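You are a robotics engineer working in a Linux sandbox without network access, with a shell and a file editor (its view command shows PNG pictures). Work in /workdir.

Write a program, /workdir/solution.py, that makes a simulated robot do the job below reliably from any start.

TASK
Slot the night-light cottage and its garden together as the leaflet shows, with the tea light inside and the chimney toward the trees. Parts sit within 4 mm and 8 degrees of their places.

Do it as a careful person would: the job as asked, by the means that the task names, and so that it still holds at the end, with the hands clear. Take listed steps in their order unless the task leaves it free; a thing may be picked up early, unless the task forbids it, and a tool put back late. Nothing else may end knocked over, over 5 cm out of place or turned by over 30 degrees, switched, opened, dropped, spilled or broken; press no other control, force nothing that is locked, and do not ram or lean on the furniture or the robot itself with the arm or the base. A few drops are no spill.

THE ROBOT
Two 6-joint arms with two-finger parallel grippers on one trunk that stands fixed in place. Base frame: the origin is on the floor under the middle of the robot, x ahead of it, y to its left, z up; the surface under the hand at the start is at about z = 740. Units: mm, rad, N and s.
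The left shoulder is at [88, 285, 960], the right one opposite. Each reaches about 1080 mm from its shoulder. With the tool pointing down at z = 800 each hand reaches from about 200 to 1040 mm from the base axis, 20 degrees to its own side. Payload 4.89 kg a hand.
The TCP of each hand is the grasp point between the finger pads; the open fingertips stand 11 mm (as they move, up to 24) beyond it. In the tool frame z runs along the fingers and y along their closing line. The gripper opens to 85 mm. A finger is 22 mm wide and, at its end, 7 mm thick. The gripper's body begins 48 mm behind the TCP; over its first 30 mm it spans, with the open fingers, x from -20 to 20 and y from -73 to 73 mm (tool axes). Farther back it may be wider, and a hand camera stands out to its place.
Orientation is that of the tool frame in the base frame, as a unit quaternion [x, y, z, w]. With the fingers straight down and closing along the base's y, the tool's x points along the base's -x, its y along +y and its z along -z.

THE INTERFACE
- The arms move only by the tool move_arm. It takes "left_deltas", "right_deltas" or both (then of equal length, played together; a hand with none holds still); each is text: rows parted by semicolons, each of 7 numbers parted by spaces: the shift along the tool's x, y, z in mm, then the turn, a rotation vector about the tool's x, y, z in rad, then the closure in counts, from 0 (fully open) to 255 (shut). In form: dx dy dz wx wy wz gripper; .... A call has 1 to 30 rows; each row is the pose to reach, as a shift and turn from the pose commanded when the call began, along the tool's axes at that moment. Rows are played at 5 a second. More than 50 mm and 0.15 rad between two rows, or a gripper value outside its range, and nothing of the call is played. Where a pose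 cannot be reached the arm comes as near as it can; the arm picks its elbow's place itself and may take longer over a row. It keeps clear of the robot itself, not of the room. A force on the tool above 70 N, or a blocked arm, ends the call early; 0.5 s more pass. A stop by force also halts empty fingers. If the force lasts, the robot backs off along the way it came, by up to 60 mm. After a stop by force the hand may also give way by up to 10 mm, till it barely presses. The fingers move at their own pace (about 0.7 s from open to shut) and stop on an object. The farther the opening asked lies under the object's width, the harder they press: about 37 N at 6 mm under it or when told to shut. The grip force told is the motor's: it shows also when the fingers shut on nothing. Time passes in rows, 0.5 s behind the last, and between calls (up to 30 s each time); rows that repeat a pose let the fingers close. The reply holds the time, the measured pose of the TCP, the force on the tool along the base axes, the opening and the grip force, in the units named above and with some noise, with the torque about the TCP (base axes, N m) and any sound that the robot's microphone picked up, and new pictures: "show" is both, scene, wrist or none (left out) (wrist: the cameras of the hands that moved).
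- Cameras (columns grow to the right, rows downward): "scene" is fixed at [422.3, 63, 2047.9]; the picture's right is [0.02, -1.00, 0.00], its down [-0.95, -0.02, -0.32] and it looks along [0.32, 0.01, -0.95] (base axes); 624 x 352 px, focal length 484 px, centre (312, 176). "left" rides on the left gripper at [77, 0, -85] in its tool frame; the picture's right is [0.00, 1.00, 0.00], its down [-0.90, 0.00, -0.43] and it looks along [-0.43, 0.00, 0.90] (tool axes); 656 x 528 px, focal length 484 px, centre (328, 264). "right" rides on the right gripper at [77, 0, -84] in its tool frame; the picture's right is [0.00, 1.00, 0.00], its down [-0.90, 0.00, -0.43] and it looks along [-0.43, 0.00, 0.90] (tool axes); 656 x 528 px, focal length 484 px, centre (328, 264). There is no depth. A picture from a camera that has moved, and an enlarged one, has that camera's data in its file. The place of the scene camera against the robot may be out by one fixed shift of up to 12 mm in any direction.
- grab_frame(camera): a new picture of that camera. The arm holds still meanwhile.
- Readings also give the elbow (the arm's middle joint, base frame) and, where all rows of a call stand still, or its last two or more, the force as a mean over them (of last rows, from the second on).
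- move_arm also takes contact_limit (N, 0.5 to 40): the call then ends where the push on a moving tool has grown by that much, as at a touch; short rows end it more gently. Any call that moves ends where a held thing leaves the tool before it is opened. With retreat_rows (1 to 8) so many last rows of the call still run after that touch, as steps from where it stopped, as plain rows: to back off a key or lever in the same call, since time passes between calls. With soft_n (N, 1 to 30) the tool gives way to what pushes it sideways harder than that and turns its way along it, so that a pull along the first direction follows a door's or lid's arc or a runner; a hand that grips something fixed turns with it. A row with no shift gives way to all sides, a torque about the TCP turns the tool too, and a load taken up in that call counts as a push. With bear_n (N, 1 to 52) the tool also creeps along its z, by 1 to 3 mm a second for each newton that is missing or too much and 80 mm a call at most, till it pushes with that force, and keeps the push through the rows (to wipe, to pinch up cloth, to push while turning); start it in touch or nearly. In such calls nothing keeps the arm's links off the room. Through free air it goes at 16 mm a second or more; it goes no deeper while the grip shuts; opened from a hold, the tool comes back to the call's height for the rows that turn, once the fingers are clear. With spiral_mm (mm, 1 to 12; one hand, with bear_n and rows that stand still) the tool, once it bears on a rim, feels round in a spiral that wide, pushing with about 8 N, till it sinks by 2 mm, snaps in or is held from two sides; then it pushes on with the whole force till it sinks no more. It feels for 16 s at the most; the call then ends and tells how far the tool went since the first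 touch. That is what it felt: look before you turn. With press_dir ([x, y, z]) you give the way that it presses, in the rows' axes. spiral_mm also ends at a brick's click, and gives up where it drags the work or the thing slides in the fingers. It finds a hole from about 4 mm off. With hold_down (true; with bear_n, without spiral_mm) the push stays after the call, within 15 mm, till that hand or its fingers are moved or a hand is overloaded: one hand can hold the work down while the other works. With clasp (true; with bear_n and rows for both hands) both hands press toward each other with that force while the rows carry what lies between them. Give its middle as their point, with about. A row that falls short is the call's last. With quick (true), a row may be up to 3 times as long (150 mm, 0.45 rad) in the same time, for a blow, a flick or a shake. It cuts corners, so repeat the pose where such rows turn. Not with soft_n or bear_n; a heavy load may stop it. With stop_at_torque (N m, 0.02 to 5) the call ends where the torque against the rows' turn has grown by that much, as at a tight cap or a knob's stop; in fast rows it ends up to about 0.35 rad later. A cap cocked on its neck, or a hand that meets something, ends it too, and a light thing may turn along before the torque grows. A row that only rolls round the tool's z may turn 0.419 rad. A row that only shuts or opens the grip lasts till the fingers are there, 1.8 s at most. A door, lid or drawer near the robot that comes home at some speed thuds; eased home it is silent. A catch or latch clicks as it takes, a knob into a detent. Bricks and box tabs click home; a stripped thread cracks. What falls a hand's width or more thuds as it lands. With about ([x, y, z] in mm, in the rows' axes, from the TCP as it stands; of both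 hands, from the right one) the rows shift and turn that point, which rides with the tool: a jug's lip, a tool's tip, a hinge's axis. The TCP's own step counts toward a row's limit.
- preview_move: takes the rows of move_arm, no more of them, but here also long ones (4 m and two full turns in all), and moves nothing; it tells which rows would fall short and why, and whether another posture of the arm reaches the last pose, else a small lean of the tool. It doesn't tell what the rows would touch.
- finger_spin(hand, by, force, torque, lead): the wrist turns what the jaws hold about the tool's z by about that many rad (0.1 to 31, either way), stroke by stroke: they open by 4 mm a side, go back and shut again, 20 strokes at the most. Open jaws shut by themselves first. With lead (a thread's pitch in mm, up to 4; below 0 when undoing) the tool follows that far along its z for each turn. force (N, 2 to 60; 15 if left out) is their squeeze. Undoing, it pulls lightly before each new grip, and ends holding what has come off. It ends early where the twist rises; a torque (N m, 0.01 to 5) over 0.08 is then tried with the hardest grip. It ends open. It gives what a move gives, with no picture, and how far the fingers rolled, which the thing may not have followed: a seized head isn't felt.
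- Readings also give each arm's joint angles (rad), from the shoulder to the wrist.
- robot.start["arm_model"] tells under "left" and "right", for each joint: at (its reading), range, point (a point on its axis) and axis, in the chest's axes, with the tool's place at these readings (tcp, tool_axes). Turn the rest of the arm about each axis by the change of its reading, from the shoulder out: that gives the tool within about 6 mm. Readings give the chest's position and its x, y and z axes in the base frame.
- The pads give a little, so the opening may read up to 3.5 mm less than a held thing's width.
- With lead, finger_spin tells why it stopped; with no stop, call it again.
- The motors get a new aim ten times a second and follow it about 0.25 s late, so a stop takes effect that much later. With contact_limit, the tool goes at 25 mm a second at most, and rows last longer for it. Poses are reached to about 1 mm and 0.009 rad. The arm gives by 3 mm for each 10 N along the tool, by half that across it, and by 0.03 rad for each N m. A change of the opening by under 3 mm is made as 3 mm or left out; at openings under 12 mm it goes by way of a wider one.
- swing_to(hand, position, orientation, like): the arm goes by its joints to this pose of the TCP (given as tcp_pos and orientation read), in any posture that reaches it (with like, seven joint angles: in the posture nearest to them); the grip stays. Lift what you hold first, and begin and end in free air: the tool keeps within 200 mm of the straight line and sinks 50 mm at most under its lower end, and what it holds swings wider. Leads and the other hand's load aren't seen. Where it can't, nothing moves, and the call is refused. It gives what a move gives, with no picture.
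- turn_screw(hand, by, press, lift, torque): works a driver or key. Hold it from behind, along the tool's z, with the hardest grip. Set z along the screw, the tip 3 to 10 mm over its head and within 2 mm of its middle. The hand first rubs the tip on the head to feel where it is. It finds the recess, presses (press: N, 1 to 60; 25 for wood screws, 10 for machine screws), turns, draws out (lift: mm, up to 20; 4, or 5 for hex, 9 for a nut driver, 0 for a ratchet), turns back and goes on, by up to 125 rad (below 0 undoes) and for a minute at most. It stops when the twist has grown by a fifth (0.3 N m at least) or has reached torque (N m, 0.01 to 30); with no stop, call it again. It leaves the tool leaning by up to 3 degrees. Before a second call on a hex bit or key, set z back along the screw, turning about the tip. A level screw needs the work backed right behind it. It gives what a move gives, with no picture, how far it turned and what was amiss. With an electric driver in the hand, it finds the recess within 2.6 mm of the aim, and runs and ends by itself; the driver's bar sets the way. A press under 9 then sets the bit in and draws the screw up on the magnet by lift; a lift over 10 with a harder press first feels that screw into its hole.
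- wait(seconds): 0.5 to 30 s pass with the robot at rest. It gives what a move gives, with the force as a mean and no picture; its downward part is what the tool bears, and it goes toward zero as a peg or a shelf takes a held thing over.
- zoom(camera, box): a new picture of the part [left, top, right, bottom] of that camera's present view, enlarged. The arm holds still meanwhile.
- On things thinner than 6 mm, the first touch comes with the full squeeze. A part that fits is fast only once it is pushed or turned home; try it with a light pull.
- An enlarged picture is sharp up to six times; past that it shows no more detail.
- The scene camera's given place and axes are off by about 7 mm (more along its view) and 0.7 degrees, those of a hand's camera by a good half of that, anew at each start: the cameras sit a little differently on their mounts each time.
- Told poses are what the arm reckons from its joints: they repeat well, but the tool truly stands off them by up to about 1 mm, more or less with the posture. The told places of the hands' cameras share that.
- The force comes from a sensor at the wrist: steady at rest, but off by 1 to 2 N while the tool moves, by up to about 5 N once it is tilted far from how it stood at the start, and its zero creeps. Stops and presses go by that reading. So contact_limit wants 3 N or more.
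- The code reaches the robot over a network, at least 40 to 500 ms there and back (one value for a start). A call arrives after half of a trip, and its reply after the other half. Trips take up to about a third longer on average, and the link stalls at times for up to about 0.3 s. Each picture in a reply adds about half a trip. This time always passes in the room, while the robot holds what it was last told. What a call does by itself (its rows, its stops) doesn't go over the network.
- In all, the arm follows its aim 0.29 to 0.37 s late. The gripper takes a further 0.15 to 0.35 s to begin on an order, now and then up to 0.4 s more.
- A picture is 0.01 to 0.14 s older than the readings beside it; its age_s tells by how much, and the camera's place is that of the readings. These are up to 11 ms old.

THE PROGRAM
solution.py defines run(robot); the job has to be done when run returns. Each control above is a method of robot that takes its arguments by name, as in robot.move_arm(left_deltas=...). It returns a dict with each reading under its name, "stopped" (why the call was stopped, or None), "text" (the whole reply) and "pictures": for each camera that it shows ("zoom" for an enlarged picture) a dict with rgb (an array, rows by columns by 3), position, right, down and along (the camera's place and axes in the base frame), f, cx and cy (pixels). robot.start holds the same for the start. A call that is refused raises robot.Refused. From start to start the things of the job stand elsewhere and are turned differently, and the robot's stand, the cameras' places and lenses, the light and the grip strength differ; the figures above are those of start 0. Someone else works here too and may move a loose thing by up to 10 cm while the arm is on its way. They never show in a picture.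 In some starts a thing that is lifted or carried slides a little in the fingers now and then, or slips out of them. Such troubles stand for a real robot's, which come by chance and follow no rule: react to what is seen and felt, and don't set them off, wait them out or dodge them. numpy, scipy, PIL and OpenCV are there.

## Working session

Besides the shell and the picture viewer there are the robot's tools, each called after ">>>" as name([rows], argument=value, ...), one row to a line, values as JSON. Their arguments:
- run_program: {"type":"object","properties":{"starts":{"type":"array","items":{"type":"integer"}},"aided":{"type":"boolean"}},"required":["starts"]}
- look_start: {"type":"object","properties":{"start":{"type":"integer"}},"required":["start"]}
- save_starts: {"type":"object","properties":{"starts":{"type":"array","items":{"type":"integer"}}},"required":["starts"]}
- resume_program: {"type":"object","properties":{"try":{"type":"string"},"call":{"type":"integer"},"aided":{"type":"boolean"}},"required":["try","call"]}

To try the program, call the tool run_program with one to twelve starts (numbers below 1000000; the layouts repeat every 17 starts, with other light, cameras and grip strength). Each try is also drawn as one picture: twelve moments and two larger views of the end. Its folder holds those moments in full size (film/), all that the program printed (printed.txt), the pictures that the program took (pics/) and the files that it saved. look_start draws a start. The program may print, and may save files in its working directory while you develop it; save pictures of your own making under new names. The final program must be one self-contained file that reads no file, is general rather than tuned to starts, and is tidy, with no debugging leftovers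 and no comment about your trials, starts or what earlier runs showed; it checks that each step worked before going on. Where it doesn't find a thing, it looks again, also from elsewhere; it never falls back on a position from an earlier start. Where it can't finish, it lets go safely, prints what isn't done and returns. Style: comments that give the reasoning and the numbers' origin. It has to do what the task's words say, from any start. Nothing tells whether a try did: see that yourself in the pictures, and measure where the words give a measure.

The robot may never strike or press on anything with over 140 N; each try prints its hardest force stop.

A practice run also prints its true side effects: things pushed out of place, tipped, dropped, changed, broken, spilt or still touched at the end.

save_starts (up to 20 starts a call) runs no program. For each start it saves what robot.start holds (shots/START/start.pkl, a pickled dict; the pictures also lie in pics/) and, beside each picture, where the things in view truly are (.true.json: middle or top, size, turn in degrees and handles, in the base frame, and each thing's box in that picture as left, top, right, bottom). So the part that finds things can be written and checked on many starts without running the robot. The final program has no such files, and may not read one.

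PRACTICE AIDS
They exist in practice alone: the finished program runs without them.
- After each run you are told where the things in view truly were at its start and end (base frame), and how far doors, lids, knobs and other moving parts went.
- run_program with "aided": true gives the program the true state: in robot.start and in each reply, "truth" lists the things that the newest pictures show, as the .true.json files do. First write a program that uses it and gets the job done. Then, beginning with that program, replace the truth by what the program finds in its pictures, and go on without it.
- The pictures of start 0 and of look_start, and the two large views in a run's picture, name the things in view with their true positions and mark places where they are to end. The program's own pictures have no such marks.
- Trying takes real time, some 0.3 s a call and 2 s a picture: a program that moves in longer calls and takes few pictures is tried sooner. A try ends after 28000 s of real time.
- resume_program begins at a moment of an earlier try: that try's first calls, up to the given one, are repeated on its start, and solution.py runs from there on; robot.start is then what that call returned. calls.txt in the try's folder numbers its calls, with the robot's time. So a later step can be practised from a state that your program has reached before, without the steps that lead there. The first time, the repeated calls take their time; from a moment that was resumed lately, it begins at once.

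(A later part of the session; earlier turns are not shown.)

>>> run_program(starts=[52,53,54,55,57,58,59,60,61,63,66,67])

```text
start 52: the program ran to its end; ended at 1701 s after 651 calls; force stops 0; side effects: none; picture: runs/016_start52/film.png
truly, at the start (base frame, mm): cottage garden base middle [820.0, 68.0, 748.0], turned 141.0 degrees; battery tea light middle [817.0, -313.0, 757.0], turned 160.0 degrees; cottage door wall middle [865.0, 318.0, 778.0], turned -97.0 degrees; cottage window wall middle [904.0, 314.0, 778.0], turned -97.0 degrees; pink cottage gable middle [944.0, 309.0, 786.0], turned -97.0 degrees; pink cottage gable middle [984.0, 304.0, 786.0], turned -97.0 degrees; red cottage roof middle [713.0, 334.0, 771.0], turned -128.0 degrees; grey chimney middle [625.0, 28.0, 762.0], turned -130.0 degrees; green tree stem middle [971.0, -129.0, 781.0], turned -90.0 degrees; green tree crown middle [971.0, -213.0, 789.0], turned -90.0 degrees; teal tree stem middle [931.0, -213.0, 772.0], turned -90.0 degrees; teal tree crown middle [931.0, -129.0, 779.0], turned -90.0 degrees; white picket fence middle [851.0, -126.0, 762.0], turned -90.0 degrees; white picket fence middle [851.0, -216.0, 762.0], turned -90.0 degrees; white picket fence middle [891.0, -171.0, 762.0], turned -90.0 degrees; red toadstool middle [761.0, -330.0, 757.0], turned 84.0 degrees
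truly, at the end (base frame, mm): cottage garden base middle [759.0, 35.0, 748.0], turned 144.0 degrees; cottage door wall middle [796.0, 10.0, 779.0], turned 144.0 degrees; cottage window wall middle [763.0, -35.0, 779.0], turned 144.0 degrees; pink cottage gable middle [744.0, 13.0, 797.0], turned -126.0 degrees; red cottage roof middle [780.0, -13.0, 831.0], turned 144.0 degrees; grey chimney middle [760.0, 2.0, 861.0], turned 144.0 degrees; green tree stem middle [676.0, 48.0, 782.0], turned 144.0 degrees; green tree crown middle [676.0, 49.0, 801.0], turned -126.0 degrees; teal tree stem middle [709.0, 96.0, 773.0], turned 144.0 degrees; teal tree crown middle [710.0, 96.0, 791.0], turned -126.0 degrees; white picket fence middle [800.0, 84.0, 763.0], turned 143.0 degrees; white picket fence middle [866.0, 36.0, 763.0], turned 144.0 degrees; white picket fence middle [735.0, 132.0, 763.0], turned -36.0 degrees; red toadstool middle [758.0, 78.0, 762.0], turned -76.0 degrees; red toadstool middle [862.0, 4.0, 762.0], turned 171.0 degrees
outer gable: the gable slipped out of the fingers
toadstool 2: it is not seen to sit in its place
toadstool 2: the fingers did not get hold of the toadstool
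Done: all parts were seen in their places.

start 53: the program ran to its end; ended at 1077 s after 487 calls; force stops 0; side effects: none; picture: runs/016_start53/film.png
truly, at the start (base frame, mm): cottage garden base middle [845.0, 10.0, 748.0], turned -90.0 degrees; battery tea light middle [889.0, -81.0, 773.0], turned 142.0 degrees; cottage door wall middle [844.0, 250.0, 778.0], turned -90.0 degrees; cottage window wall middle [884.0, 250.0, 778.0], turned -90.0 degrees; pink cottage gable middle [924.0, 249.0, 786.0], turned -90.0 degrees; pink cottage gable middle [964.0, 249.0, 786.0], turned -90.0 degrees; red cottage roof middle [709.0, 224.0, 771.0], turned -70.0 degrees; grey chimney middle [967.0, -106.0, 762.0], turned -155.0 degrees; green tree stem middle [978.0, -251.0, 781.0], turned -103.0 degrees; green tree crown middle [959.0, -332.0, 789.0], turned -103.0 degrees; teal tree stem middle [920.0, -323.0, 772.0], turned -103.0 degrees; teal tree crown middle [939.0, -242.0, 779.0], turned -103.0 degrees; white picket fence middle [862.0, -220.0, 762.0], turned -103.0 degrees; white picket fence middle [842.0, -308.0, 762.0], turned -103.0 degrees; white picket fence middle [891.0, -273.0, 762.0], turned -103.0 degrees; red toadstool middle [717.0, -3.0, 757.0], turned -29.0 degrees
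truly, at the end (base frame, mm): cottage garden base middle [827.0, 9.0, 748.0], turned -90.0 degrees; cottage door wall middle [825.0, 54.0, 779.0], turned -91.0 degrees; cottage window wall middle [881.0, 53.0, 779.0], turned -91.0 degrees; pink cottage gable middle [854.0, 98.0, 797.0], turned 0.0 degrees; pink cottage gable middle [853.0, 9.0, 797.0], turned 0.0 degrees; red cottage roof middle [853.0, 53.0, 831.0], turned -91.0 degrees; grey chimney middle [853.0, 27.0, 861.0], turned -91.0 degrees; green tree stem middle [864.0, -65.0, 782.0], turned -90.0 degrees; green tree crown middle [864.0, -65.0, 801.0], turned 179.0 degrees; teal tree stem middle [806.0, -67.0, 773.0], turned -90.0 degrees; teal tree crown middle [806.0, -67.0, 791.0], turned -180.0 degrees; white picket fence middle [763.0, 14.0, 763.0], turned -90.0 degrees; white picket fence middle [763.0, 96.0, 763.0], turned -90.0 degrees; white picket fence middle [762.0, -67.0, 763.0], turned -90.0 degrees; red toadstool middle [793.0, -17.0, 762.0], turned -7.0 degrees; red toadstool middle [792.0, 111.0, 762.0], turned -73.0 degrees
Done: all parts were seen in their places.

start 54: the program ran to its end; ended at 1363 s after 515 calls; force stops 0; side effects: none; picture: runs/016_start54/film.png
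truly, at the start (base frame, mm): cottage garden base middle [894.0, -37.0, 748.0], turned -101.0 degrees; battery tea light middle [647.0, -331.0, 757.0], turned 90.0 degrees; cottage door wall middle [856.0, 227.0, 778.0], turned -85.0 degrees; cottage window wall middle [896.0, 231.0, 778.0], turned -85.0 degrees; pink cottage gable middle [936.0, 235.0, 786.0], turned -85.0 degrees; pink cottage gable middle [975.0, 238.0, 786.0], turned -85.0 degrees; red cottage roof middle [694.0, 157.0, 771.0], turned 51.0 degrees; grey chimney middle [1026.0, -240.0, 749.0], turned -69.0 degrees; green tree stem middle [962.0, -243.0, 781.0], turned -90.0 degrees; green tree crown middle [963.0, -327.0, 789.0], turned -90.0 degrees; teal tree stem middle [923.0, -328.0, 772.0], turned -90.0 degrees; teal tree crown middle [922.0, -244.0, 779.0], turned -90.0 degrees; white picket fence middle [842.0, -241.0, 762.0], turned -90.0 degrees; white picket fence middle [843.0, -331.0, 762.0], turned -90.0 degrees; white picket fence middle [883.0, -286.0, 762.0], turned -90.0 degrees; red toadstool middle [713.0, -21.0, 757.0], turned 15.0 degrees
truly, at the end (base frame, mm): cottage garden base middle [830.0, 12.0, 748.0], turned -114.0 degrees; battery tea light middle [872.0, 42.0, 768.0], turned 154.0 degrees; cottage door wall middle [847.0, 53.0, 779.0], turned 66.0 degrees; cottage window wall middle [896.0, 231.0, 778.0], turned -85.0 degrees; pink cottage gable middle [935.0, 235.0, 786.0], turned -85.0 degrees; pink cottage gable middle [975.0, 238.0, 786.0], turned -85.0 degrees; red cottage roof middle [694.0, 157.0, 771.0], turned 51.0 degrees; grey chimney middle [1026.0, -240.0, 749.0], turned -69.0 degrees; green tree stem middle [835.0, -71.0, 782.0], turned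 -114.0 degrees; green tree crown middle [835.0, -71.0, 801.0], turned 157.0 degrees; teal tree stem middle [781.0, -49.0, 773.0], turned -114.0 degrees; teal tree crown middle [781.0, -49.0, 791.0], turned 157.0 degrees; white picket fence middle [807.0, 116.0, 763.0], turned -114.0 degrees; white picket fence middle [773.0, 42.0, 763.0], turned 66.0 degrees; white picket fence middle [741.0, -32.0, 763.0], turned -114.0 degrees; red toadstool middle [839.0, 120.0, 762.0], turned 115.0 degrees
window wall: the wall rack has no spot to press on
window wall: the wall rack has no spot to press on
window wall: the wall rack has no spot to press on
window wall: the wall rack has no spot to press on
window wall: the wall rack has no spot to press on
window wall: the wall rack has no spot to press on
window wall: the wall rack has no spot to press on
window wall: the wall rack has no spot to press on
toadstool 1: the toadstool is no longer where it was
window wall: the wall rack has no spot to press on
window wall: the wall rack has no spot to press on
window wall: the wall rack has no spot to press on
window wall: the wall rack has no spot to press on
window wall: the wall rack has no spot to press on
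window wall: the wall rack has no spot to press on
window wall: the wall rack has no spot to press on
window wall: the wall rack has no spot to press on
window wall: the wall rack has no spot to press on
window wall: the wall rack has no spot to press on
window wall: the wall rack has no spot to press on
window wall: the wall rack has no spot to press on
window wall: the wall rack has no spot to press on
window wall: the wall rack has no spot to press on
window wall: the wall rack has no spot to press on
window wall: the wall rack has no spot to press on
Not done: window wall, outer gable, inner gable, roof, chimney

start 55: the program ran to its end; ended at 1306 s after 534 calls; force stops 0; side effects: none; picture: runs/016_start55/film.png
truly, at the start (base frame, mm): cottage garden base middle [806.0, 32.0, 748.0], turned -166.0 degrees; battery tea light middle [775.0, 88.0, 773.0], turned -155.0 degrees; cottage door wall middle [853.0, 276.0, 778.0], turned -84.0 degrees; cottage window wall middle [892.0, 281.0, 778.0], turned -84.0 degrees; pink cottage gable middle [932.0, 285.0, 786.0], turned -84.0 degrees; pink cottage gable middle [972.0, 289.0, 786.0], turned -84.0 degrees; red cottage roof middle [725.0, 280.0, 771.0], turned -13.0 degrees; grey chimney middle [803.0, -270.0, 762.0], turned -122.0 degrees; green tree stem middle [984.0, -181.0, 781.0], turned -89.0 degrees; green tree crown middle [985.0, -265.0, 789.0], turned -89.0 degrees; teal tree stem middle [945.0, -266.0, 772.0], turned -89.0 degrees; teal tree crown middle [944.0, -182.0, 779.0], turned -89.0 degrees; white picket fence middle [864.0, -180.0, 762.0], turned -89.0 degrees; white picket fence middle [865.0, -270.0, 762.0], turned -89.0 degrees; white picket fence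 middle [904.0, -224.0, 762.0], turned -89.0 degrees; red toadstool middle [729.0, -355.0, 757.0], turned 100.0 degrees
truly, at the end (base frame, mm): cottage garden base middle [797.0, 38.0, 748.0], turned -168.0 degrees; cottage door wall middle [840.0, 50.0, 779.0], turned 12.0 degrees; cottage window wall middle [852.0, -5.0, 779.0], turned 12.0 degrees; pink cottage gable middle [889.0, 32.0, 797.0], turned -78.0 degrees; pink cottage gable middle [803.0, 13.0, 797.0], turned -78.0 degrees; red cottage roof middle [846.0, 23.0, 831.0], turned -168.0 degrees; grey chimney middle [821.0, 17.0, 861.0], turned -168.0 degrees; green tree stem middle [733.0, -14.0, 782.0], turned -169.0 degrees; green tree crown middle [733.0, -14.0, 801.0], turned 100.0 degrees; teal tree stem middle [719.0, 42.0, 773.0], turned -167.0 degrees; teal tree crown middle [719.0, 42.0, 791.0], turned -77.0 degrees; white picket fence middle [868.0, 119.0, 763.0], turned -168.0 degrees; white picket fence middle [788.0, 102.0, 763.0], turned 12.0 degrees; white picket fence middle [709.0, 85.0, 763.0], turned -168.0 degrees; red toadstool middle [765.0, 66.0, 762.0], turned 65.0 degrees; red toadstool middle [889.0, 95.0, 762.0], turned -167.0 degrees
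toadstool 1: the toadstool is no longer where it was
Done: all parts were seen in their places.

start 57: the program ran to its end; ended at 1225 s after 508 calls; force stops 0; side effects: none; picture: runs/016_start57/film.png
truly, at the start (base frame, mm): cottage garden base middle [870.0, 7.0, 748.0], turned -81.0 degrees; battery tea light middle [903.0, -38.0, 773.0], turned -172.0 degrees; cottage door wall middle [857.0, 247.0, 778.0], turned -83.0 degrees; cottage window wall middle [897.0, 252.0, 778.0], turned -83.0 degrees; pink cottage gable middle [937.0, 256.0, 786.0], turned -83.0 degrees; pink cottage gable middle [976.0, 261.0, 786.0], turned -83.0 degrees; red cottage roof middle [705.0, 295.0, 771.0], turned 31.0 degrees; grey chimney middle [696.0, -384.0, 750.0], turned -12.0 degrees; green tree stem middle [978.0, -240.0, 781.0], turned -102.0 degrees; green tree crown middle [961.0, -322.0, 789.0], turned -102.0 degrees; teal tree stem middle [921.0, -314.0, 772.0], turned -102.0 degrees; teal tree crown middle [938.0, -232.0, 779.0], turned -102.0 degrees; white picket fence middle [861.0, -212.0, 762.0], turned -102.0 degrees; white picket fence middle [842.0, -301.0, 762.0], turned -102.0 degrees; white picket fence middle [891.0, -265.0, 762.0], turned -102.0 degrees; red toadstool middle [739.0, 157.0, 757.0], turned -106.0 degrees
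truly, at the end (base frame, mm): cottage garden base middle [816.0, -24.0, 748.0], turned -83.0 degrees; cottage door wall middle [808.0, 20.0, 779.0], turned -83.0 degrees; cottage window wall middle [864.0, 27.0, 779.0], turned -83.0 degrees; pink cottage gable middle [830.0, 68.0, 797.0], turned 7.0 degrees; pink cottage gable middle [842.0, -20.0, 797.0], turned 7.0 degrees; red cottage roof middle [836.0, 23.0, 831.0], turned -83.0 degrees; grey chimney middle [839.0, -3.0, 861.0], turned -82.0 degrees; green tree stem middle [864.0, -93.0, 782.0], turned -83.0 degrees; green tree crown middle [864.0, -93.0, 801.0], turned -173.0 degrees; teal tree stem middle [806.0, -102.0, 773.0], turned -83.0 degrees; teal tree crown middle [806.0, -102.0, 791.0], turned -173.0 degrees; white picket fence middle [752.0, -28.0, 763.0], turned -83.0 degrees; white picket fence middle [742.0, 53.0, 763.0], turned -82.0 degrees; white picket fence middle [763.0, -107.0, 763.0], turned -83.0 degrees; red toadstool middle [786.0, -54.0, 762.0], turned -39.0 degrees; red toadstool middle [768.0, 73.0, 762.0], turned 96.0 degrees
Done: all parts were seen in their places.

start 58: the program ran to its end; ended at 1350 s after 549 calls; force stops 0; side effects: none; picture: runs/016_start58/film.png
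truly, at the start (base frame, mm): cottage garden base middle [914.0, -12.0, 748.0], turned -88.0 degrees; battery tea light middle [850.0, 127.0, 757.0], turned -146.0 degrees; cottage door wall middle [829.0, 269.0, 778.0], turned -93.0 degrees; cottage window wall middle [869.0, 267.0, 778.0], turned -93.0 degrees; pink cottage gable middle [909.0, 265.0, 786.0], turned -93.0 degrees; pink cottage gable middle [949.0, 263.0, 786.0], turned -93.0 degrees; red cottage roof middle [703.0, 273.0, 771.0], turned -118.0 degrees; grey chimney middle [635.0, -71.0, 762.0], turned 49.0 degrees; green tree stem middle [945.0, -243.0, 781.0], turned -94.0 degrees; green tree crown middle [939.0, -327.0, 789.0], turned -94.0 degrees; teal tree stem middle [899.0, -324.0, 772.0], turned -94.0 degrees; teal tree crown middle [905.0, -240.0, 779.0], turned -94.0 degrees; white picket fence middle [826.0, -231.0, 762.0], turned -94.0 degrees; white picket fence middle [819.0, -321.0, 762.0], turned -94.0 degrees; white picket fence middle [862.0, -279.0, 762.0], turned -94.0 degrees; red toadstool middle [673.0, 58.0, 757.0], turned -9.0 degrees
truly, at the end (base frame, mm): cottage garden base middle [807.0, -9.0, 748.0], turned -83.0 degrees; battery tea light middle [827.0, 39.0, 768.0], turned -83.0 degrees; cottage door wall middle [799.0, 36.0, 779.0], turned 97.0 degrees; pink cottage gable middle [822.0, 83.0, 797.0], turned -173.0 degrees; pink cottage gable middle [832.0, -4.0, 797.0], turned -173.0 degrees; red cottage roof middle [827.0, 40.0, 831.0], turned -83.0 degrees; grey chimney middle [830.0, 13.0, 861.0], turned 97.0 degrees; green tree stem middle [853.0, -78.0, 782.0], turned -83.0 degrees; green tree crown middle [853.0, -78.0, 801.0], turned -173.0 degrees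; teal tree stem middle [796.0, -87.0, 773.0], turned 97.0 degrees; teal tree crown middle [796.0, -87.0, 791.0], turned -174.0 degrees; white picket fence middle [742.0, -12.0, 763.0], turned -83.0 degrees; white picket fence middle [733.0, 69.0, 763.0], turned -83.0 degrees; white picket fence middle [752.0, -91.0, 763.0], turned -83.0 degrees; red toadstool middle [776.0, -39.0, 762.0], turned 15.0 degrees; red toadstool middle [758.0, 88.0, 762.0], turned -119.0 degrees
toadstool 1: the toadstool is no longer where it was
Done: all parts were seen in their places.

start 59: the program ran to its end; ended at 4207 s after 1532 calls; force stops 0; side effects: none; picture: runs/016_start59/film.png
truly, at the start (base frame, mm): cottage garden base middle [749.0, -11.0, 748.0], turned -11.0 degrees; battery tea light middle [622.0, 79.0, 764.0], turned -17.0 degrees; cottage door wall middle [841.0, 202.0, 778.0], turned -77.0 degrees; cottage window wall middle [880.0, 211.0, 778.0], turned -77.0 degrees; pink cottage gable middle [919.0, 220.0, 786.0], turned -77.0 degrees; pink cottage gable middle [958.0, 229.0, 786.0], turned -77.0 degrees; red cottage roof middle [711.0, 253.0, 771.0], turned 101.0 degrees; grey chimney middle [904.0, -57.0, 762.0], turned -177.0 degrees; green tree stem middle [984.0, -184.0, 781.0], turned -95.0 degrees; green tree crown middle [977.0, -268.0, 789.0], turned -95.0 degrees; teal tree stem middle [937.0, -264.0, 772.0], turned -95.0 degrees; teal tree crown middle [944.0, -181.0, 779.0], turned -95.0 degrees; white picket fence middle [865.0, -171.0, 762.0], turned -95.0 degrees; white picket fence middle [857.0, -260.0, 762.0], turned -95.0 degrees; white picket fence middle [901.0, -219.0, 762.0], turned -95.0 degrees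; red toadstool middle [647.0, -300.0, 757.0], turned 0.0 degrees
truly, at the end (base frame, mm): cottage garden base middle [749.0, -10.0, 748.0], turned -11.0 degrees; red cottage roof middle [710.0, 23.0, 831.0], turned -11.0 degrees; grey chimney middle [736.0, 18.0, 861.0], turned 170.0 degrees; green tree stem middle [829.0, 13.0, 782.0], turned 170.0 degrees; green tree crown middle [830.0, 14.0, 801.0], turned -100.0 degrees; teal tree stem middle [820.0, -44.0, 773.0], turned 169.0 degrees; teal tree crown middle [821.0, -44.0, 791.0], turned -101.0 degrees; white picket fence middle [734.0, -73.0, 763.0], turned 169.0 degrees; white picket fence middle [653.0, -58.0, 763.0], turned 169.0 degrees; white picket fence middle [812.0, -87.0, 763.0], turned 169.0 degrees; red toadstool middle [643.0, -27.0, 762.0], turned 76.0 degrees; red toadstool middle [769.0, -48.0, 762.0], turned -83.0 degrees
fence 3: the fence slipped out of the fingers
fence 3: the fence was not found
fence 3: the fence was not found
fence 3: the fence was not found
fence 3: the fence was not found
fence 3: the fence was not found
fence 3: the fence was not found
fence 3: the fence was not found
fence 3: the fence was not found
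fence 3: the fence was not found
fence 3: the fence was not found
fence 3: the fence was not found
fence 3: the fence was not found
fence 3: the fence was not found
fence 3: the fence was not found
fence 3: the fence was not found
fence 3: the fence was not found
fence 3: the fence was not found
fence 3: the fence was not found
fence 3: the fence was not found
fence 3: the fence was not found
fence 3: the fence was not found
fence 3: the fence was not found
fence 3: the fence was not found
Not done: fence 3

start 60: the program ran to its end; ended at 2126 s after 720 calls; force stops 0; side effects: none; picture: runs/016_start60/film.png
truly, at the start (base frame, mm): cottage garden base middle [867.0, 18.0, 748.0], turned -105.0 degrees; battery tea light middle [696.0, -64.0, 757.0], turned -87.0 degrees; cottage door wall middle [868.0, 260.0, 778.0], turned -79.0 degrees; cottage window wall middle [908.0, 268.0, 778.0], turned -79.0 degrees; pink cottage gable middle [947.0, 276.0, 786.0], turned -79.0 degrees; pink cottage gable middle [986.0, 284.0, 786.0], turned -79.0 degrees; red cottage roof middle [738.0, 316.0, 771.0], turned 119.0 degrees; grey chimney middle [970.0, -368.0, 762.0], turned 74.0 degrees; green tree stem middle [954.0, -198.0, 781.0], turned -84.0 degrees; green tree crown middle [963.0, -282.0, 789.0], turned -84.0 degrees; teal tree stem middle [924.0, -286.0, 772.0], turned -84.0 degrees; teal tree crown middle [915.0, -203.0, 779.0], turned -84.0 degrees; white picket fence middle [835.0, -208.0, 762.0], turned -84.0 degrees; white picket fence middle [844.0, -298.0, 762.0], turned -84.0 degrees; white picket fence middle [879.0, -249.0, 762.0], turned -84.0 degrees; red toadstool middle [753.0, -403.0, 757.0], turned 94.0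 degrees
truly, at the end (base frame, mm): cottage garden base middle [799.0, -2.0, 748.0], turned -100.0 degrees; battery tea light middle [833.0, 39.0, 768.0], turned -90.0 degrees; cottage door wall middle [806.0, 43.0, 779.0], turned -100.0 degrees; cottage window wall middle [861.0, 33.0, 779.0], turned -100.0 degrees; pink cottage gable middle [931.0, 319.0, 757.0], turned -39.0 degrees; pink cottage gable middle [974.0, 290.0, 786.0], turned -80.0 degrees; red cottage roof middle [738.0, 316.0, 771.0], turned 119.0 degrees; grey chimney middle [970.0, -368.0, 762.0], turned 74.0 degrees; green tree stem middle [823.0, -81.0, 782.0], turned -101.0 degrees; green tree crown middle [823.0, -81.0, 801.0], turned -11.0 degrees; teal tree stem middle [766.0, -73.0, 773.0], turned -100.0 degrees; teal tree crown middle [766.0, -73.0, 791.0], turned -10.0 degrees; white picket fence middle [752.0, 95.0, 763.0], turned 79.0 degrees; white picket fence middle [737.0, 14.0, 763.0], turned 79.0 degrees; white picket fence middle [722.0, -65.0, 763.0], turned 79.0 degrees; red toadstool middle [762.0, -21.0, 762.0], turned 153.0 degrees
gripped where it is
outer gable: the gable can not be gripped where it is
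outer gable: the gable can not be gripped where it is
outer gable: the gable can not be gripped where it is
outer gable: the gable can not be gripped where it is
outer gable: the gable can not be gripped where it is
inner gable: the gable can not be gripped where it is
inner gable: the gable can not be gripped where it is
inner gable: the gable can not be gripped where it is
inner gable: the gable can not be gripped where it is
inner gable: the gable can not be gripped where it is
inner gable: the gable can not be gripped where it is
inner gable: the gable can not be gripped where it is
inner gable: the gable can not be gripped where it is
outer gable: the gable can not be gripped where it is
outer gable: the gable can not be gripped where it is
outer gable: the gable can not be gripped where it is
outer gable: the gable can not be gripped where it is
outer gable: the gable can not be gripped where it is
outer gable: the gable can not be gripped where it is
outer gable: the gable can not be gripped where it is
outer gable: the gable can not be gripped where it is
inner gable: the gable can not be gripped where it is
inner gable: the gable can not be gripped where it is
inner gable: the gable can not be gripped where it is
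inner gable: the gable can not be gripped where it is
inner gable: the gable can not be gripped where it is
inner gable: the gable can not be gripped where it is
inner gable: the gable can not be gripped where it is
inner gable: the gable can not be gripped where it is
outer gable: the gable can not be gripped where it is
outer gable: the gable can not be gripped where it is
outer gable: the gable can not be gripped where it is
outer gable: the gable can not be gripped where it is
outer gable: the gable can not be gripped where it is
outer gable: the gable can not be gripped where it is
outer gable: the gable can not be gripped where it is
outer gable: the gable can not be gripped where it is
inner gable: the gable can not be gripped where it is
inner gable: the gable can not be gripped where it is
inner gable: the gable can not be gripped where it is
inner gable: the gable can not be gripped where it is
inner gable: the gable can not be gripped where it is
inner gable: the gable can not be gripped where it is
inner gable: the gable can not be gripped where it is
inner gable: the gable can not be gripped where it is
Not done: outer gable, inner gable, roof, chimney

start 61: the program ran to its end; ended at 1220 s after 538 calls; force stops 0; side effects: none; picture: runs/016_start61/film.png
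truly, at the start (base frame, mm): cottage garden base middle [765.0, -100.0, 748.0], turned 168.0 degrees; battery tea light middle [663.0, -16.0, 773.0], turned -161.0 degrees; cottage door wall middle [856.0, 148.0, 778.0], turned -89.0 degrees; cottage window wall middle [896.0, 149.0, 778.0], turned -89.0 degrees; pink cottage gable middle [936.0, 150.0, 786.0], turned -89.0 degrees; pink cottage gable middle [976.0, 151.0, 786.0], turned -89.0 degrees; red cottage roof middle [731.0, 264.0, 771.0], turned -170.0 degrees; grey chimney middle [899.0, -171.0, 750.0], turned -138.0 degrees; green tree stem middle [954.0, -268.0, 781.0], turned -87.0 degrees; green tree crown middle [958.0, -352.0, 789.0], turned -87.0 degrees; teal tree stem middle [919.0, -354.0, 772.0], turned -87.0 degrees; teal tree crown middle [914.0, -271.0, 779.0], turned -87.0 degrees; white picket fence middle [834.0, -272.0, 762.0], turned -87.0 degrees; white picket fence middle [839.0, -361.0, 762.0], turned -87.0 degrees; white picket fence middle [876.0, -315.0, 762.0], turned -87.0 degrees; red toadstool middle [1049.0, -347.0, 757.0], turned -20.0 degrees
truly, at the end (base frame, mm): cottage garden base middle [765.0, -100.0, 748.0], turned 168.0 degrees; battery tea light middle [803.0, -135.0, 768.0], turned -171.0 degrees; cottage door wall middle [810.0, -108.0, 779.0], turned -12.0 degrees; cottage window wall middle [797.0, -163.0, 779.0], turned -12.0 degrees; pink cottage gable middle [846.0, -145.0, 797.0], turned -103.0 degrees; pink cottage gable middle [760.0, -126.0, 797.0], turned -102.0 degrees; red cottage roof middle [803.0, -135.0, 831.0], turned 168.0 degrees; grey chimney middle [778.0, -130.0, 861.0], turned 168.0 degrees; green tree stem middle [685.0, -121.0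, 782.0], turned -12.0 degrees; green tree crown middle [685.0, -121.0, 801.0], turned 78.0 degrees; teal tree stem middle [696.0, -64.0, 773.0], turned -12.0 degrees; teal tree crown middle [696.0, -64.0, 791.0], turned 78.0 degrees; white picket fence middle [863.0, -56.0, 763.0], turned -12.0 degrees; white picket fence middle [783.0, -39.0, 763.0], turned -13.0 degrees; white picket fence middle [705.0, -22.0, 763.0], turned -13.0 degrees; red toadstool middle [747.0, -62.0, 762.0], turned -139.0 degrees
chimney: the chimney slipped out of the fingers
Done: all parts were seen in their places.

start 63: the program ran to its end; ended at 1432 s after 508 calls; force stops 0; side effects: none; picture: runs/016_start63/film.png
truly, at the start (base frame, mm): cottage garden base middle [874.0, 106.0, 748.0], turned -71.0 degrees; battery tea light middle [778.0, 161.0, 773.0], turned 60.0 degrees; cottage door wall middle [857.0, 358.0, 778.0], turned -84.0 degrees; cottage window wall middle [897.0, 362.0, 778.0], turned -84.0 degrees; pink cottage gable middle [937.0, 366.0, 786.0], turned -84.0 degrees; pink cottage gable middle [977.0, 369.0, 786.0], turned -84.0 degrees; red cottage roof middle [718.0, 408.0, 771.0], turned 153.0 degrees; grey chimney middle [670.0, 6.0, 762.0], turned 84.0 degrees; green tree stem middle [981.0, -131.0, 781.0], turned -94.0 degrees; green tree crown middle [976.0, -215.0, 789.0], turned -94.0 degrees; teal tree stem middle [936.0, -213.0, 772.0], turned -94.0 degrees; teal tree crown middle [941.0, -129.0, 779.0], turned -94.0 degrees; white picket fence middle [861.0, -121.0, 762.0], turned -94.0 degrees; white picket fence middle [856.0, -211.0, 762.0], turned -94.0 degrees; white picket fence middle [898.0, -168.0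, 762.0], turned -94.0 degrees; red toadstool middle [837.0, -309.0, 757.0], turned -52.0 degrees
truly, at the end (base frame, mm): cottage garden base middle [751.0, 105.0, 748.0], turned -56.0 degrees; battery tea light middle [747.0, 156.0, 768.0], turned 75.0 degrees; cottage door wall middle [723.0, 141.0, 779.0], turned -56.0 degrees; cottage window wall middle [769.0, 173.0, 779.0], turned -56.0 degrees; pink cottage gable middle [721.0, 193.0, 797.0], turned 34.0 degrees; pink cottage gable middle [771.0, 121.0, 797.0], turned -146.0 degrees; red cottage roof middle [746.0, 157.0, 831.0], turned -56.0 degrees; grey chimney middle [760.0, 136.0, 861.0], turned 124.0 degrees; green tree stem middle [824.0, 65.0, 782.0], turned 124.0 degrees; green tree crown middle [823.0, 65.0, 801.0], turned -145.0 degrees; teal tree stem middle [777.0, 31.0, 773.0], turned -56.0 degrees; teal tree crown middle [777.0, 31.0, 791.0], turned -145.0 degrees; white picket fence middle [696.0, 72.0, 763.0], turned 125.0 degrees; white picket fence middle [649.0, 140.0, 763.0], turned 124.0 degrees; white picket fence middle [740.0, 6.0, 763.0], turned 124.0 degrees; red toadstool middle [737.0, 64.0, 762.0], turned 26.0 degrees
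Done: all parts were seen in their places.

start 66: the program ran to its end; ended at 1262 s after 551 calls; force stops 0; side effects: none; picture: runs/016_start66/film.png
truly, at the start (base frame, mm): cottage garden base middle [878.0, 9.0, 748.0], turned 78.0 degrees; battery tea light middle [670.0, -188.0, 763.0], turned 15.0 degrees; cottage door wall middle [825.0, 264.0, 778.0], turned -72.0 degrees; cottage window wall middle [863.0, 276.0, 778.0], turned -72.0 degrees; pink cottage gable middle [901.0, 288.0, 786.0], turned -72.0 degrees; pink cottage gable middle [939.0, 300.0, 786.0], turned -72.0 degrees; red cottage roof middle [691.0, 173.0, 771.0], turned -97.0 degrees; grey chimney middle [663.0, 29.0, 762.0], turned -175.0 degrees; green tree stem middle [954.0, -189.0, 781.0], turned -92.0 degrees; green tree crown middle [951.0, -273.0, 789.0], turned -92.0 degrees; teal tree stem middle [911.0, -271.0, 772.0], turned -92.0 degrees; teal tree crown middle [914.0, -188.0, 779.0], turned -92.0 degrees; white picket fence middle [834.0, -182.0, 762.0], turned -92.0 degrees; white picket fence middle [831.0, -272.0, 762.0], turned -92.0 degrees; white picket fence middle [872.0, -228.0, 762.0], turned -92.0 degrees; red toadstool middle [702.0, 25.0, 757.0], turned 176.0 degrees
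truly, at the end (base frame, mm): cottage garden base middle [814.0, 8.0, 748.0], turned 84.0 degrees; cottage door wall middle [811.0, -37.0, 779.0], turned -96.0 degrees; cottage window wall middle [756.0, -31.0, 779.0], turned -96.0 degrees; pink cottage gable middle [779.0, -77.0, 797.0], turned -6.0 degrees; pink cottage gable middle [788.0, 10.0, 797.0], turned -6.0 degrees; red cottage roof middle [784.0, -34.0, 831.0], turned 84.0 degrees; grey chimney middle [787.0, -8.0, 861.0], turned 84.0 degrees; green tree stem middle [784.0, 86.0, 782.0], turned -96.0 degrees; green tree crown middle [784.0, 85.0, 801.0], turned 174.0 degrees; teal tree stem middle [842.0, 81.0, 773.0], turned -96.0 degrees; teal tree crown middle [842.0, 81.0, 791.0], turned 174.0 degrees; white picket fence middle [877.0, -3.0, 763.0], turned -96.0 degrees; white picket fence middle [868.0, -85.0, 763.0], turned -96.0 degrees; white picket fence middle [886.0, 77.0, 763.0], turned -96.0 degrees; red toadstool middle [850.0, 30.0, 762.0], turned 61.0 degrees; red toadstool middle [839.0, -98.0, 762.0], turned 126.0 degrees
fence 1: the fence slipped out of the fingers
Done: all parts were seen in their places.

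start 67: the program ran to its end; ended at 1200 s after 534 calls; force stops 0; side effects: none; picture: runs/016_start67/film.png
truly, at the start (base frame, mm): cottage garden base middle [821.0, -13.0, 748.0], turned 19.0 degrees; battery tea light middle [921.0, 56.0, 773.0], turned 41.0 degrees; cottage door wall middle [829.0, 227.0, 778.0], turned -82.0 degrees; cottage window wall middle [869.0, 232.0, 778.0], turned -82.0 degrees; pink cottage gable middle [909.0, 237.0, 786.0], turned -82.0 degrees; pink cottage gable middle [948.0, 243.0, 786.0], turned -82.0 degrees; red cottage roof middle [702.0, 243.0, 771.0], turned 67.0 degrees; grey chimney middle [983.0, -403.0, 762.0], turned 23.0 degrees; green tree stem middle [972.0, -247.0, 781.0], turned -90.0 degrees; green tree crown middle [972.0, -331.0, 789.0], turned -90.0 degrees; teal tree stem middle [932.0, -331.0, 772.0], turned -90.0 degrees; teal tree crown middle [932.0, -247.0, 779.0], turned -90.0 degrees; white picket fence middle [852.0, -244.0, 762.0], turned -90.0 degrees; white picket fence middle [852.0, -334.0, 762.0], turned -90.0 degrees; white picket fence middle [892.0, -289.0, 762.0], turned -90.0 degrees; red toadstool middle [648.0, -103.0, 757.0], turned -85.0 degrees
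truly, at the end (base frame, mm): cottage garden base middle [789.0, -35.0, 748.0], turned 18.0 degrees; cottage door wall middle [746.0, -51.0, 779.0], turned 18.0 degrees; cottage window wall middle [729.0, 2.0, 779.0], turned 18.0 degrees; pink cottage gable middle [696.0, -39.0, 798.0], turned -72.0 degrees; pink cottage gable middle [780.0, -12.0, 797.0], turned -72.0 degrees; red cottage roof middle [737.0, -25.0, 831.0], turned 18.0 degrees; grey chimney middle [762.0, -17.0, 861.0], turned 18.0 degrees; green tree stem middle [847.0, 23.0, 782.0], turned -162.0 degrees; green tree crown middle [848.0, 23.0, 801.0], turned -72.0 degrees; teal tree stem middle [867.0, -31.0, 773.0], turned -162.0 degrees; teal tree crown middle [867.0, -31.0, 791.0], turned 108.0 degrees; white picket fence middle [805.0, -98.0, 763.0], turned -162.0 degrees; white picket fence middle [726.0, -123.0, 763.0], turned -162.0 degrees; white picket fence middle [881.0, -73.0, 763.0], turned -161.0 degrees; red toadstool middle [824.0, -60.0, 762.0], turned 48.0 degrees; red toadstool middle [703.0, -101.0, 762.0], turned 50.0 degrees
roof: the roof is no longer where it was
Done: all parts were seen in their places.
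```

```bash
cd /workdir/runs; grep -n "== outer gable" -A22 016_start60/log.txt | head -24 | cut -c1-190; echo; grep -n "== fence 3" -A12 016_start59/log.txt | head -14 | cut -c1-190; echo; grep -n "DRAG\|== window" 016_start54/log.txt | head -6; grep -c "" 016_start5*/log.txt
```

```text
44: 466 #169 ===== outer gable
45- 480 #173 take gable slotted [945.  274.3 785.8] tilt 0 left cost 7 tool tilt 0 w 5.0
46- 496 #179  closed 5.2 off [ 0.6 -0.5 -0.1] [1.3, 0.2, 0.3]
47- 500 #181 TROUBLE in play the gable slipped out of the fingers 0.89/157 | stopped in row 6 (left hand): the held thing left the tool; the commanded pose is now the measured one [0.0, 85.2
48- 500 #181 HUNT gable
49- 527 #190  find gable True resting [  -1.9   36.4 -107.9] tilt 90
50- 540 #194 DRAG wall rack [-25.  20.   0.]
51- 583 #206  find wall rack False resting [0. 0. 0.] tilt 0
52- 583 #206  find gable True resting [10.9 -9.9 -0. ] tilt 90
53- 583 #206  moved gable [  14.5    0.    -1.2   -0.2   -0.  -180. ]
54- 583 #206  NOT confirmed wall rack 0.22/1698 0.21/288
55- 583 #206 HUNT wall rack
56- 602 #212  find wall rack True resting [ 9.8 -9.4  0. ] tilt 0
57- 620 #218 DRAG wall rack [-15.   5.   0.]
58- 660 #230  moved wall rack [ 1.4  4.8  0.  -0.   0.  -1.3]
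59- 660 #230  moved gable [-4.8  0.   2.9  0.  -1.5  0. ]
60- 673 #234 TROUBLE in fetch the gable can not be gripped where it is 0.28/987 | None [85.2, 85.2]
61- 690 #239 TROUBLE in fetch the gable can not be gripped where it is 0.31/1080 | None [85.2, 85.2]
62- 705 #243 TROUBLE in fetch the gable can not be gripped where it is 0.29/1036 | None [85.2, 85.2]
63- 719 #247 TROUBLE in fetch the gable can not be gripped where it is 0.26/1148 | None [85.2, 85.2]
64- 736 #251 TROUBLE in fetch the gable can not be gripped where it is 0.30/1075 | None [85.2, 85.2]
65- 751 #255 TROUBLE in fetch the gable can not be gripped where it is 0.28/1017 | None [85.2, 85.2]
66- 769 #260 TROUBLE in fetch the gable can not be gripped where it is 0.28/1077 | None [85.2, 85.2]
--

117:1209 #474 ===== fence 3
118-1224 #478 take fence slotted [ 877.7 -248.2  762.6] tilt 0 right cost 36 tool tilt 15 w 5.0
119-1240 #484  closed 4.7 off [0.  0.3 0.2] [-0.3, -0.7, -0.1]
120-1255 #489  gauge 0.91/451 slid [-0.2 -0.2  0.2 -0.2 -0.2  0.1]
121-1260 #490 TROUBLE in play the fence slipped out of the fingers 0.91/451 | stopped in row 8 (right hand): the held thing left the tool; the commanded pose is now the measured one [85.0, 0
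122-1260 #490 HUNT fence
123-1300 #500  find fence False lost [0. 0. 0.] tilt 0
124-1346 #518  find fence False lost [0. 0. 0.] tilt 0
125-1392 #536  find fence False lost [0. 0. 0.] tilt 0
126-1392 #536 TROUBLE in hunt the fence was not found 0.35/1393 | None [85.0, 85.0]
127-1392 #536 HUNT fence
128-1418 #543  find fence False lost [0. 0. 0.] tilt 0
129-1464 #561  find fence False lost [0. 0. 0.] tilt 0
--

9: 165 #50 DRAG base [-70.  50.   0.]
29: 335 #118 ===== window wall
30: 347 #122 DRAG wall rack [-40.  10.   0.]
32: 359 #126 DRAG wall rack [-40.  10.   0.]
34: 372 #130 DRAG wall rack [-40.  10.   0.]
36: 384 #134 DRAG wall rack [-40.  10.   0.]
016_start52/log.txt:175
016_start53/log.txt:140
016_start54/log.txt:188
016_start55/log.txt:150
016_start57/log.txt:143
016_start58/log.txt:157
016_start59/log.txt:280
```

```bash
cd /workdir/runs; for s in 54 55 58 67; do echo "-- $s"; grep -B3 -A4 "no longer where" 016_start$s/log.txt | cut -c1-150; done; echo "-- 52"; grep -A22 "== toadstool 2" 016_start52/log.txt | cut -c1-160
```

```text
-- 54
 653 #257  seat green crown True [0.4 0.1 0.2 0.1 0.  0.6] 0.97/1797
 653 #257 ===== toadstool 1
 677 #264 take toadstool resting [713.2 -21.4 757.1] tilt 0 left cost 9 tool tilt 0 w 22
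 688 #267 TROUBLE in take the toadstool is no longer where it was 0.30/77 | None [32.6, 85.3]
 710 #274  find toadstool True resting [-56.5  89.1  -8.1] tilt 71
 710 #274  moved toadstool [ -95.9   74.8    3.4  -29.9   78.5 -102.1]
 732 #280 take toadstool resting [656.6  69.1 749. ] tilt 71 left cost 83 tool tilt 26 w 22
 748 #286  closed 22.1 off [-0.   0.1  0.4] [-0.3, -0.4, 1.5]
-- 55
 890 #364  moved toadstool [-3.   1.3  0.  -0.   0.   0. ]
 890 #364  moved toadstool [-0.6  3.2  0.   0.   0.  -0. ]
 890 #364 take toadstool resting [ 675.3 -342.7  757.1] tilt 0 left cost 71 tool tilt 14 w 22
 902 #367 TROUBLE in take the toadstool is no longer where it was 0.12/88 | None [32.6, 84.7]
 918 #372  find toadstool True resting [-6.8 63.1 -8.1] tilt 71
 918 #372  moved toadstool [-42.6  20.8   3.5  -2.4 -73.8 -49.9]
 933 #376 take toadstool resting [ 667.7 -281.   749. ] tilt 71 left cost 99 tool tilt 41 w 22
 948 #381  closed 22.1 off [ 0.  -0.   0.5] [-0.6, -1.4, 0.0]
-- 58
 925 #376  moved toadstool [-2.2 -0.1 -0.  -0.   0.   0. ]
 925 #376  moved toadstool [ 2.1  0.6 -0.   0.   0.  -0. ]
 925 #376 take toadstool resting [ 653.6 -238.1  757.1] tilt 0 right cost 39 tool tilt 15 w 22
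 935 #379 TROUBLE in take the toadstool is no longer where it was 0.12/88 | None [85.1, 32.8]
 946 #384  find toadstool True resting [ 14.1 -43.1  -8.1] tilt 70
 946 #384  moved toadstool [  3.9 -28.9   3.4  63.2  34.3 -28.7]
 959 #388 take toadstool resting [ 668.1 -281.2  749. ] tilt 70 right cost 74 tool tilt 19 w 22
 979 #395  closed 22.0 off [-0.4  0.  -0.1] [0.5, 0.4, -0.9]
-- 67
 444 #196  seat inner gable True [-0.5  0.5 -0.   0.1  0.   0. ] 0.95/3520
 444 #196 ===== roof
 465 #203 take roof resting [702.5 243.1 770.5] tilt 0 left cost 7 tool tilt 0 w 5.0
 475 #206 TROUBLE in take the roof is no longer where it was 0.15/658 | None [16.3, 85.1]
 493 #212  find roof True resting [ 17.6 -65.3   0. ] tilt 0
 493 #212  moved roof [-53.  -41.9  -0.    0.   -0.   -0.5]
 507 #216 take roof resting [722.7 176.9 770.5] tilt 0 left cost 8 tool tilt 0 w 5.0
 523 #222  closed 4.8 off [-0.4  0.  -0.2] [0.4, -0.2, 0.7]
-- 52
1158 #457 ===== toadstool 2
1175 #462 take toadstool resting [ 762.  -330.3  757.1] tilt 0 right cost 34 tool tilt 0 w 22
1192 #468  closed 22.0 off [ 0.  -0.4 -0.1] [0.2, -0.2, 0.7]
1208 #474  gauge 0.86/157 slid [-0.7  0.2  0.2 -0.2 -1.1 -2.5]
1213 #477  gauge 0.36/128 0.90/2249 slid [ 0.9  0.1 -0.4 -0.3 -1.8 -1.2]
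1223 #481   touch [ 0.1  0.3  9.8 -0.2  0.2 -0.1] [0.7, 0.8, 0.7]  the force on the tool changed by as much as  depth 10.5
1240 #482   spiral [ 4.6  0.3 -2.1 -0.   0.3 -0.2] [-1.5, -0.6, 7.5]  depth 10.5
1245 #486  NOT confirmed toadstool 0.84/2263 0.73/190 0.00/0 0.00/0
1245 #486 TROUBLE in fit_in it is not seen to sit in its place 0.84/2263 0.73/190 0.00/0 0.00/0 | None [84.8, 32.5]
1263 #491  find toadstool True leaning [-8.5 51.3 10.8] tilt 128
1263 #491  moved base [-2.2 -1.2 -0.   0.  -0.  -0.1]
1263 #491  moved toadstool [  48.8  -43.5   38.7  -52.  -118.8  -18.7]
1281 #495 DRAG base [-10. -10.   0.]
1290 #497  moved toadstool [-1.9  1.4  0.3  2.9  0.7  0. ]
1320 #506  find toadstool True resting [ -8.1 -10.3  -4.8] tilt 71
1320 #506  moved base [-0.4  6.6 -0.  -0.   0.   2.1]
1320 #506  moved toadstool [ -9.9  18.   18.1 -15.9  65.3 -83.7]
1333 #510  find toadstool True leaning [ 9.  -1.2  0.3] tilt 81
1333 #510 take toadstool leaning [749.7 126.7 765.3] tilt 81 left cost 50 tool tilt 24 w 8
1357 #518 TROUBLE in close_on the fingers did not get hold of the toadstool 0.48/105 | None [18.8, 32.5]
1377 #524  find toadstool True resting [-12.1   6.9   6.7] tilt 136
1377 #524  moved toadstool [ 21.7  17.6  16.5 -56.4 -57.  114.4]
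1377 #524 take toadstool resting [737.9 133.3 771.9] tilt 136 left cost 36 tool tilt 2 w 8
```

```bash
cd /workdir; cat dev/src/d_search.py
```

```text
# ---------------------------------------------------------------- finding things

# The material by which each thing is first spotted.
MARKS = {'base': 'lawn', 'leaflet': 'paper', 'wall rack': 'pink', 'tree rack': 'green', 'tray': 'rack', 'roof': 'tile',
         'tea light': 'wax', 'chimney': 'stone', 'toadstool': 'cap', 'door wall': 'cream', 'window wall': 'cream',
         'gable': 'pink', 'fence': 'picket', 'teal stem': 'teal', 'teal crown': 'teal', 'green stem': 'green',
         'green crown': 'green'}
BOARDS = ('base', 'wall rack', 'tree rack', 'tray')      # flat things that others may stand on
FIXTURES = BOARDS + ('leaflet',)                         # these are only ever found upright on the table


def ground(points, things):
    """The height of the table, or of a board on it, under each point."""
    heights = np.full(len(points), TABLE)
    for board in things:
        if board.kind in BOARDS:
            over = np.all(np.abs(apply(inv(board.T), points)[:, :2]) < board.shape.high[:2], axis=1)
            heights[over] = TABLE + board.shape.high[2]
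    return heights


def within_arms(points):
    """Whether points lie where the job can be: ahead of the robot, and not far beyond the arms' reach."""
    return (points[..., 0] > 500) & (points[..., 0] < 1250) & (np.abs(points[..., 1]) < 650)


class Search:
    """Looks for a thing, with those that ride on it, by the colours that the known things leave unexplained."""

    def __init__(self, views, known, group, near=None, radius=0):
        self.views, self.known, self.kind, self.shape = views, known, group[0].kind, group[0].shape
        self.mark, self.rng = MATERIAL[MARKS[self.kind]], np.random.default_rng(len(views) + len(known))
        skins = []
        for thing in group[1:] if self.kind in RACKS and group[1:] else group:      # a rack's wood is too like the table
            T, (points, faces) = pose(-self.shape.middle) @ inv(group[0].T) @ thing.T, thing.shape.skin
            shape, normals = thing.shape, thing.shape.normals[faces] @ T[:3, :3].T
            # A bare face under its paint is not seen; of the base, only the paint and the rim count.
            shown = shape.painted[faces] | (normals[:, 2] < 0.9) | (thing.kind != 'base')
            shown &= (normals[:, 2] > -0.9) | (thing.kind not in FIXTURES)
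            skins.append(np.c_[apply(T, points), normals, shape.materials[faces]][shown & (shape.materials[faces] != MATERIAL['other'])])
        self.skin = self.rng.permutation(np.vstack(skins)).astype(np.float32)
        self.hull = self.shape.corners[ConvexHull(self.shape.corners).vertices] - self.shape.middle
        self.maps = [self.unexplained(view) for view in views]
        self.spots = self.marked(near, radius)

    def unexplained(self, view):
        """For every other pixel: its tone, how ill the known things explain it, whether it can tell, and their depth."""
        drawing, tones = Drawing(view, self.known), view.tones(view.logs[::2, ::2])
        code = drawing.code[::2, ::2]
        blind = np.isin(drawing.materials, [MATERIAL[name] for name in ('other', 'pad', 'paper')])[code]
        blind = cv2.dilate(blind.astype(np.uint8), np.ones((5, 5), np.uint8)) > 0
        # The least misfit round about, so that a known thing's blurred rim leaves no trace.
        wrong = cv2.erode(misfit(tones, drawing.tones[code]), np.ones((2, 2), np.uint8))
        return np.dstack([tones, wrong, ~blind, 1 / np.maximum(drawing.nearness[::2, ::2], 1e-4)]).astype(np.float32)

    def gains(self, places, turns, count):
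        """For each pose, how much better the pictures are explained with the thing in it: in all, and per area seen."""
        skin, turns = self.skin[:count], np.swapaxes(turns, 1, 2).astype(np.float32)
        points, normals = skin[:, :3] @ turns + places[:, None].astype(np.float32), skin[:, 3:6] @ turns
        wanted, gain, area = tone_of(skin[:, 6].astype(int), normals[..., 2]), 0, 1e-6
        for view, chart in zip(self.views, self.maps):
            eye = view.T.astype(np.float32)
            rays = points - eye[:3, 3]
            local = rays @ eye[:3, :3]
            depths = np.maximum(local[..., 2], 1)
            pixels = (local[..., :2] / depths[..., None] * view.f + view.centre).astype(np.float32)
            facing = -np.einsum('ijk,ijk->ij', normals, rays) / depths
            i, j = np.nonzero((facing > 0) & view.inside(pixels, 1))
            there = chart[(pixels[i, j, 1] / 2).astype(int), (pixels[i, j, 0] / 2).astype(int)]
            weights = facing[i, j] * (400 / np.maximum(depths[i, j], 100)) ** 2 * there[:, 4] * (depths[i, j] < there[:, 5] + 3)
            gain = gain + np.bincount(i, weights * (there[:, 3] - misfit(there[:, :3], wanted[i, j])), len(places))
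            area = area + np.bincount(i, weights, len(places))
        return gain / len(skin), gain / area

    def marked(self, near, radius):
        """The rays (origin, direction, weight) of the pixels that look more like the mark than like anything known."""
        spots = []
        for view, chart in zip(self.views, self.maps):
            best = np.min([misfit(chart[..., :3], tone_of(self.mark, np.array(facing))) for facing in (0, 1)], axis=0)
            gain = cv2.blur((chart[..., 3] - best) * chart[..., 4], (3, 3))
            if self.kind not in FIXTURES:
                # A patch far larger than the thing (gloss, shadow, the wall) is no sign of it.
                width = int(2 * self.shape.radius * view.f / (view.T[2, 3] - TABLE)) + 3
                crowd = cv2.blur(np.maximum(gain, 0), (width, width))
                chart[..., 3] -= crowd
                gain -= crowd
            rows, columns = np.nonzero(gain > 0.12)
            pixels = np.c_[columns, rows] * 2.0 + 0.5
            landing = view.on_level(pixels, TABLE + 20)
            possible = within_arms(landing) & (near is None or norm(landing - near, axis=1) < radius)
            spots.append(np.c_[np.tile(view.T[:3, 3], (len(rows), 1)), view.ray(pixels), gain[rows, columns] ** 4][possible])
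        return np.vstack(spots)

    def guesses(self, way, count):
        """Poses that put some point of the thing's mark on a pixel of that colour."""
        rng, spots = self.rng, self.spots
        spots = spots[rng.choice(len(spots), count, p=spots[:, 6] / spots[:, 6].sum())]
        rests, chances = self.shape.rests
        down = {'upright': np.tile(-Z, (count, 1)), 'lying': rests[rng.choice(len(rests), count, p=chances)],
                'leaning': unit(rng.normal(size=(count, 3)))}[way]
        side = unit(np.cross(down, rng.normal(size=(count, 3))))
        turns = np.stack([side, np.cross(side, down), -down], axis=1)
        marks = self.skin[self.skin[:, 6] == self.mark, :3]
        offsets = np.einsum('nij,nj->ni', turns, marks[rng.integers(len(marks), size=count)])
        lift = (way == 'leaning') * rng.exponential(15, count) - (turns[:, 2] @ self.hull.T).min(1)
        heights = np.full(count, TABLE)
        for _ in range(2):
            reach = (heights + lift + offsets[:, 2] - spots[:, 2]) / np.minimum(spots[:, 5], -0.05)
            places = spots[:, :3] + spots[:, 3:6] * reach[:, None] - offsets
            heights = heights if self.kind in FIXTURES else ground(places, self.known)
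        return places, turns

    def best(self, way):
        """The likeliest poses of the thing 'upright', 'lying' or 'leaning': many guesses, the best of them bred a few times."""
        if not len(self.spots):
            return []
        (places, turns), size, leaning = self.guesses(way, 1200), self.shape.radius, way == 'leaning'
        for spread, keep, count in ((1, 24, 60), (0.6, 16, 80), (0.4, 12, 120), (0.25, 8, 160), (0.15, 6, 200), (0, 3, 300)):
            gains, kept = self.gains(places, turns, int(count * np.clip(size / 70, 1, 4)))[0], []
            for i in np.argsort(-gains)[:300]:
                apart = norm(places[kept] - places[i], axis=1) > 0.3 * size
                if len(kept) < keep and np.all(apart | (np.sum(turns[kept] * turns[i], axis=(1, 2)) < 2.75)):
                    kept.append(i)
            if not spread:
                return [pose(places[i], turns[i]) @ pose(-self.shape.middle) for i in kept if gains[i] > 0.6 * gains.max() > 0]
            family = np.repeat(kept, 400 // keep)
            noise = self.rng.normal(size=(2, len(family), 3)) * spread * self.rng.random((len(family), 1))
            noise[:, ::400 // keep] = 0
            places = places[family] + noise[0] * 0.35 * size
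            turns = Rotation.from_rotvec(noise[1] * (leaning, leaning, 1) * 0.45).as_matrix() @ turns[family]
            lowest = (TABLE if self.kind in FIXTURES else ground(places, self.known)) - (turns[:, 2] @ self.hull.T).min(1)
            places[:, 2] = np.maximum(places[:, 2], lowest - BASE_TOP) if leaning else lowest
```

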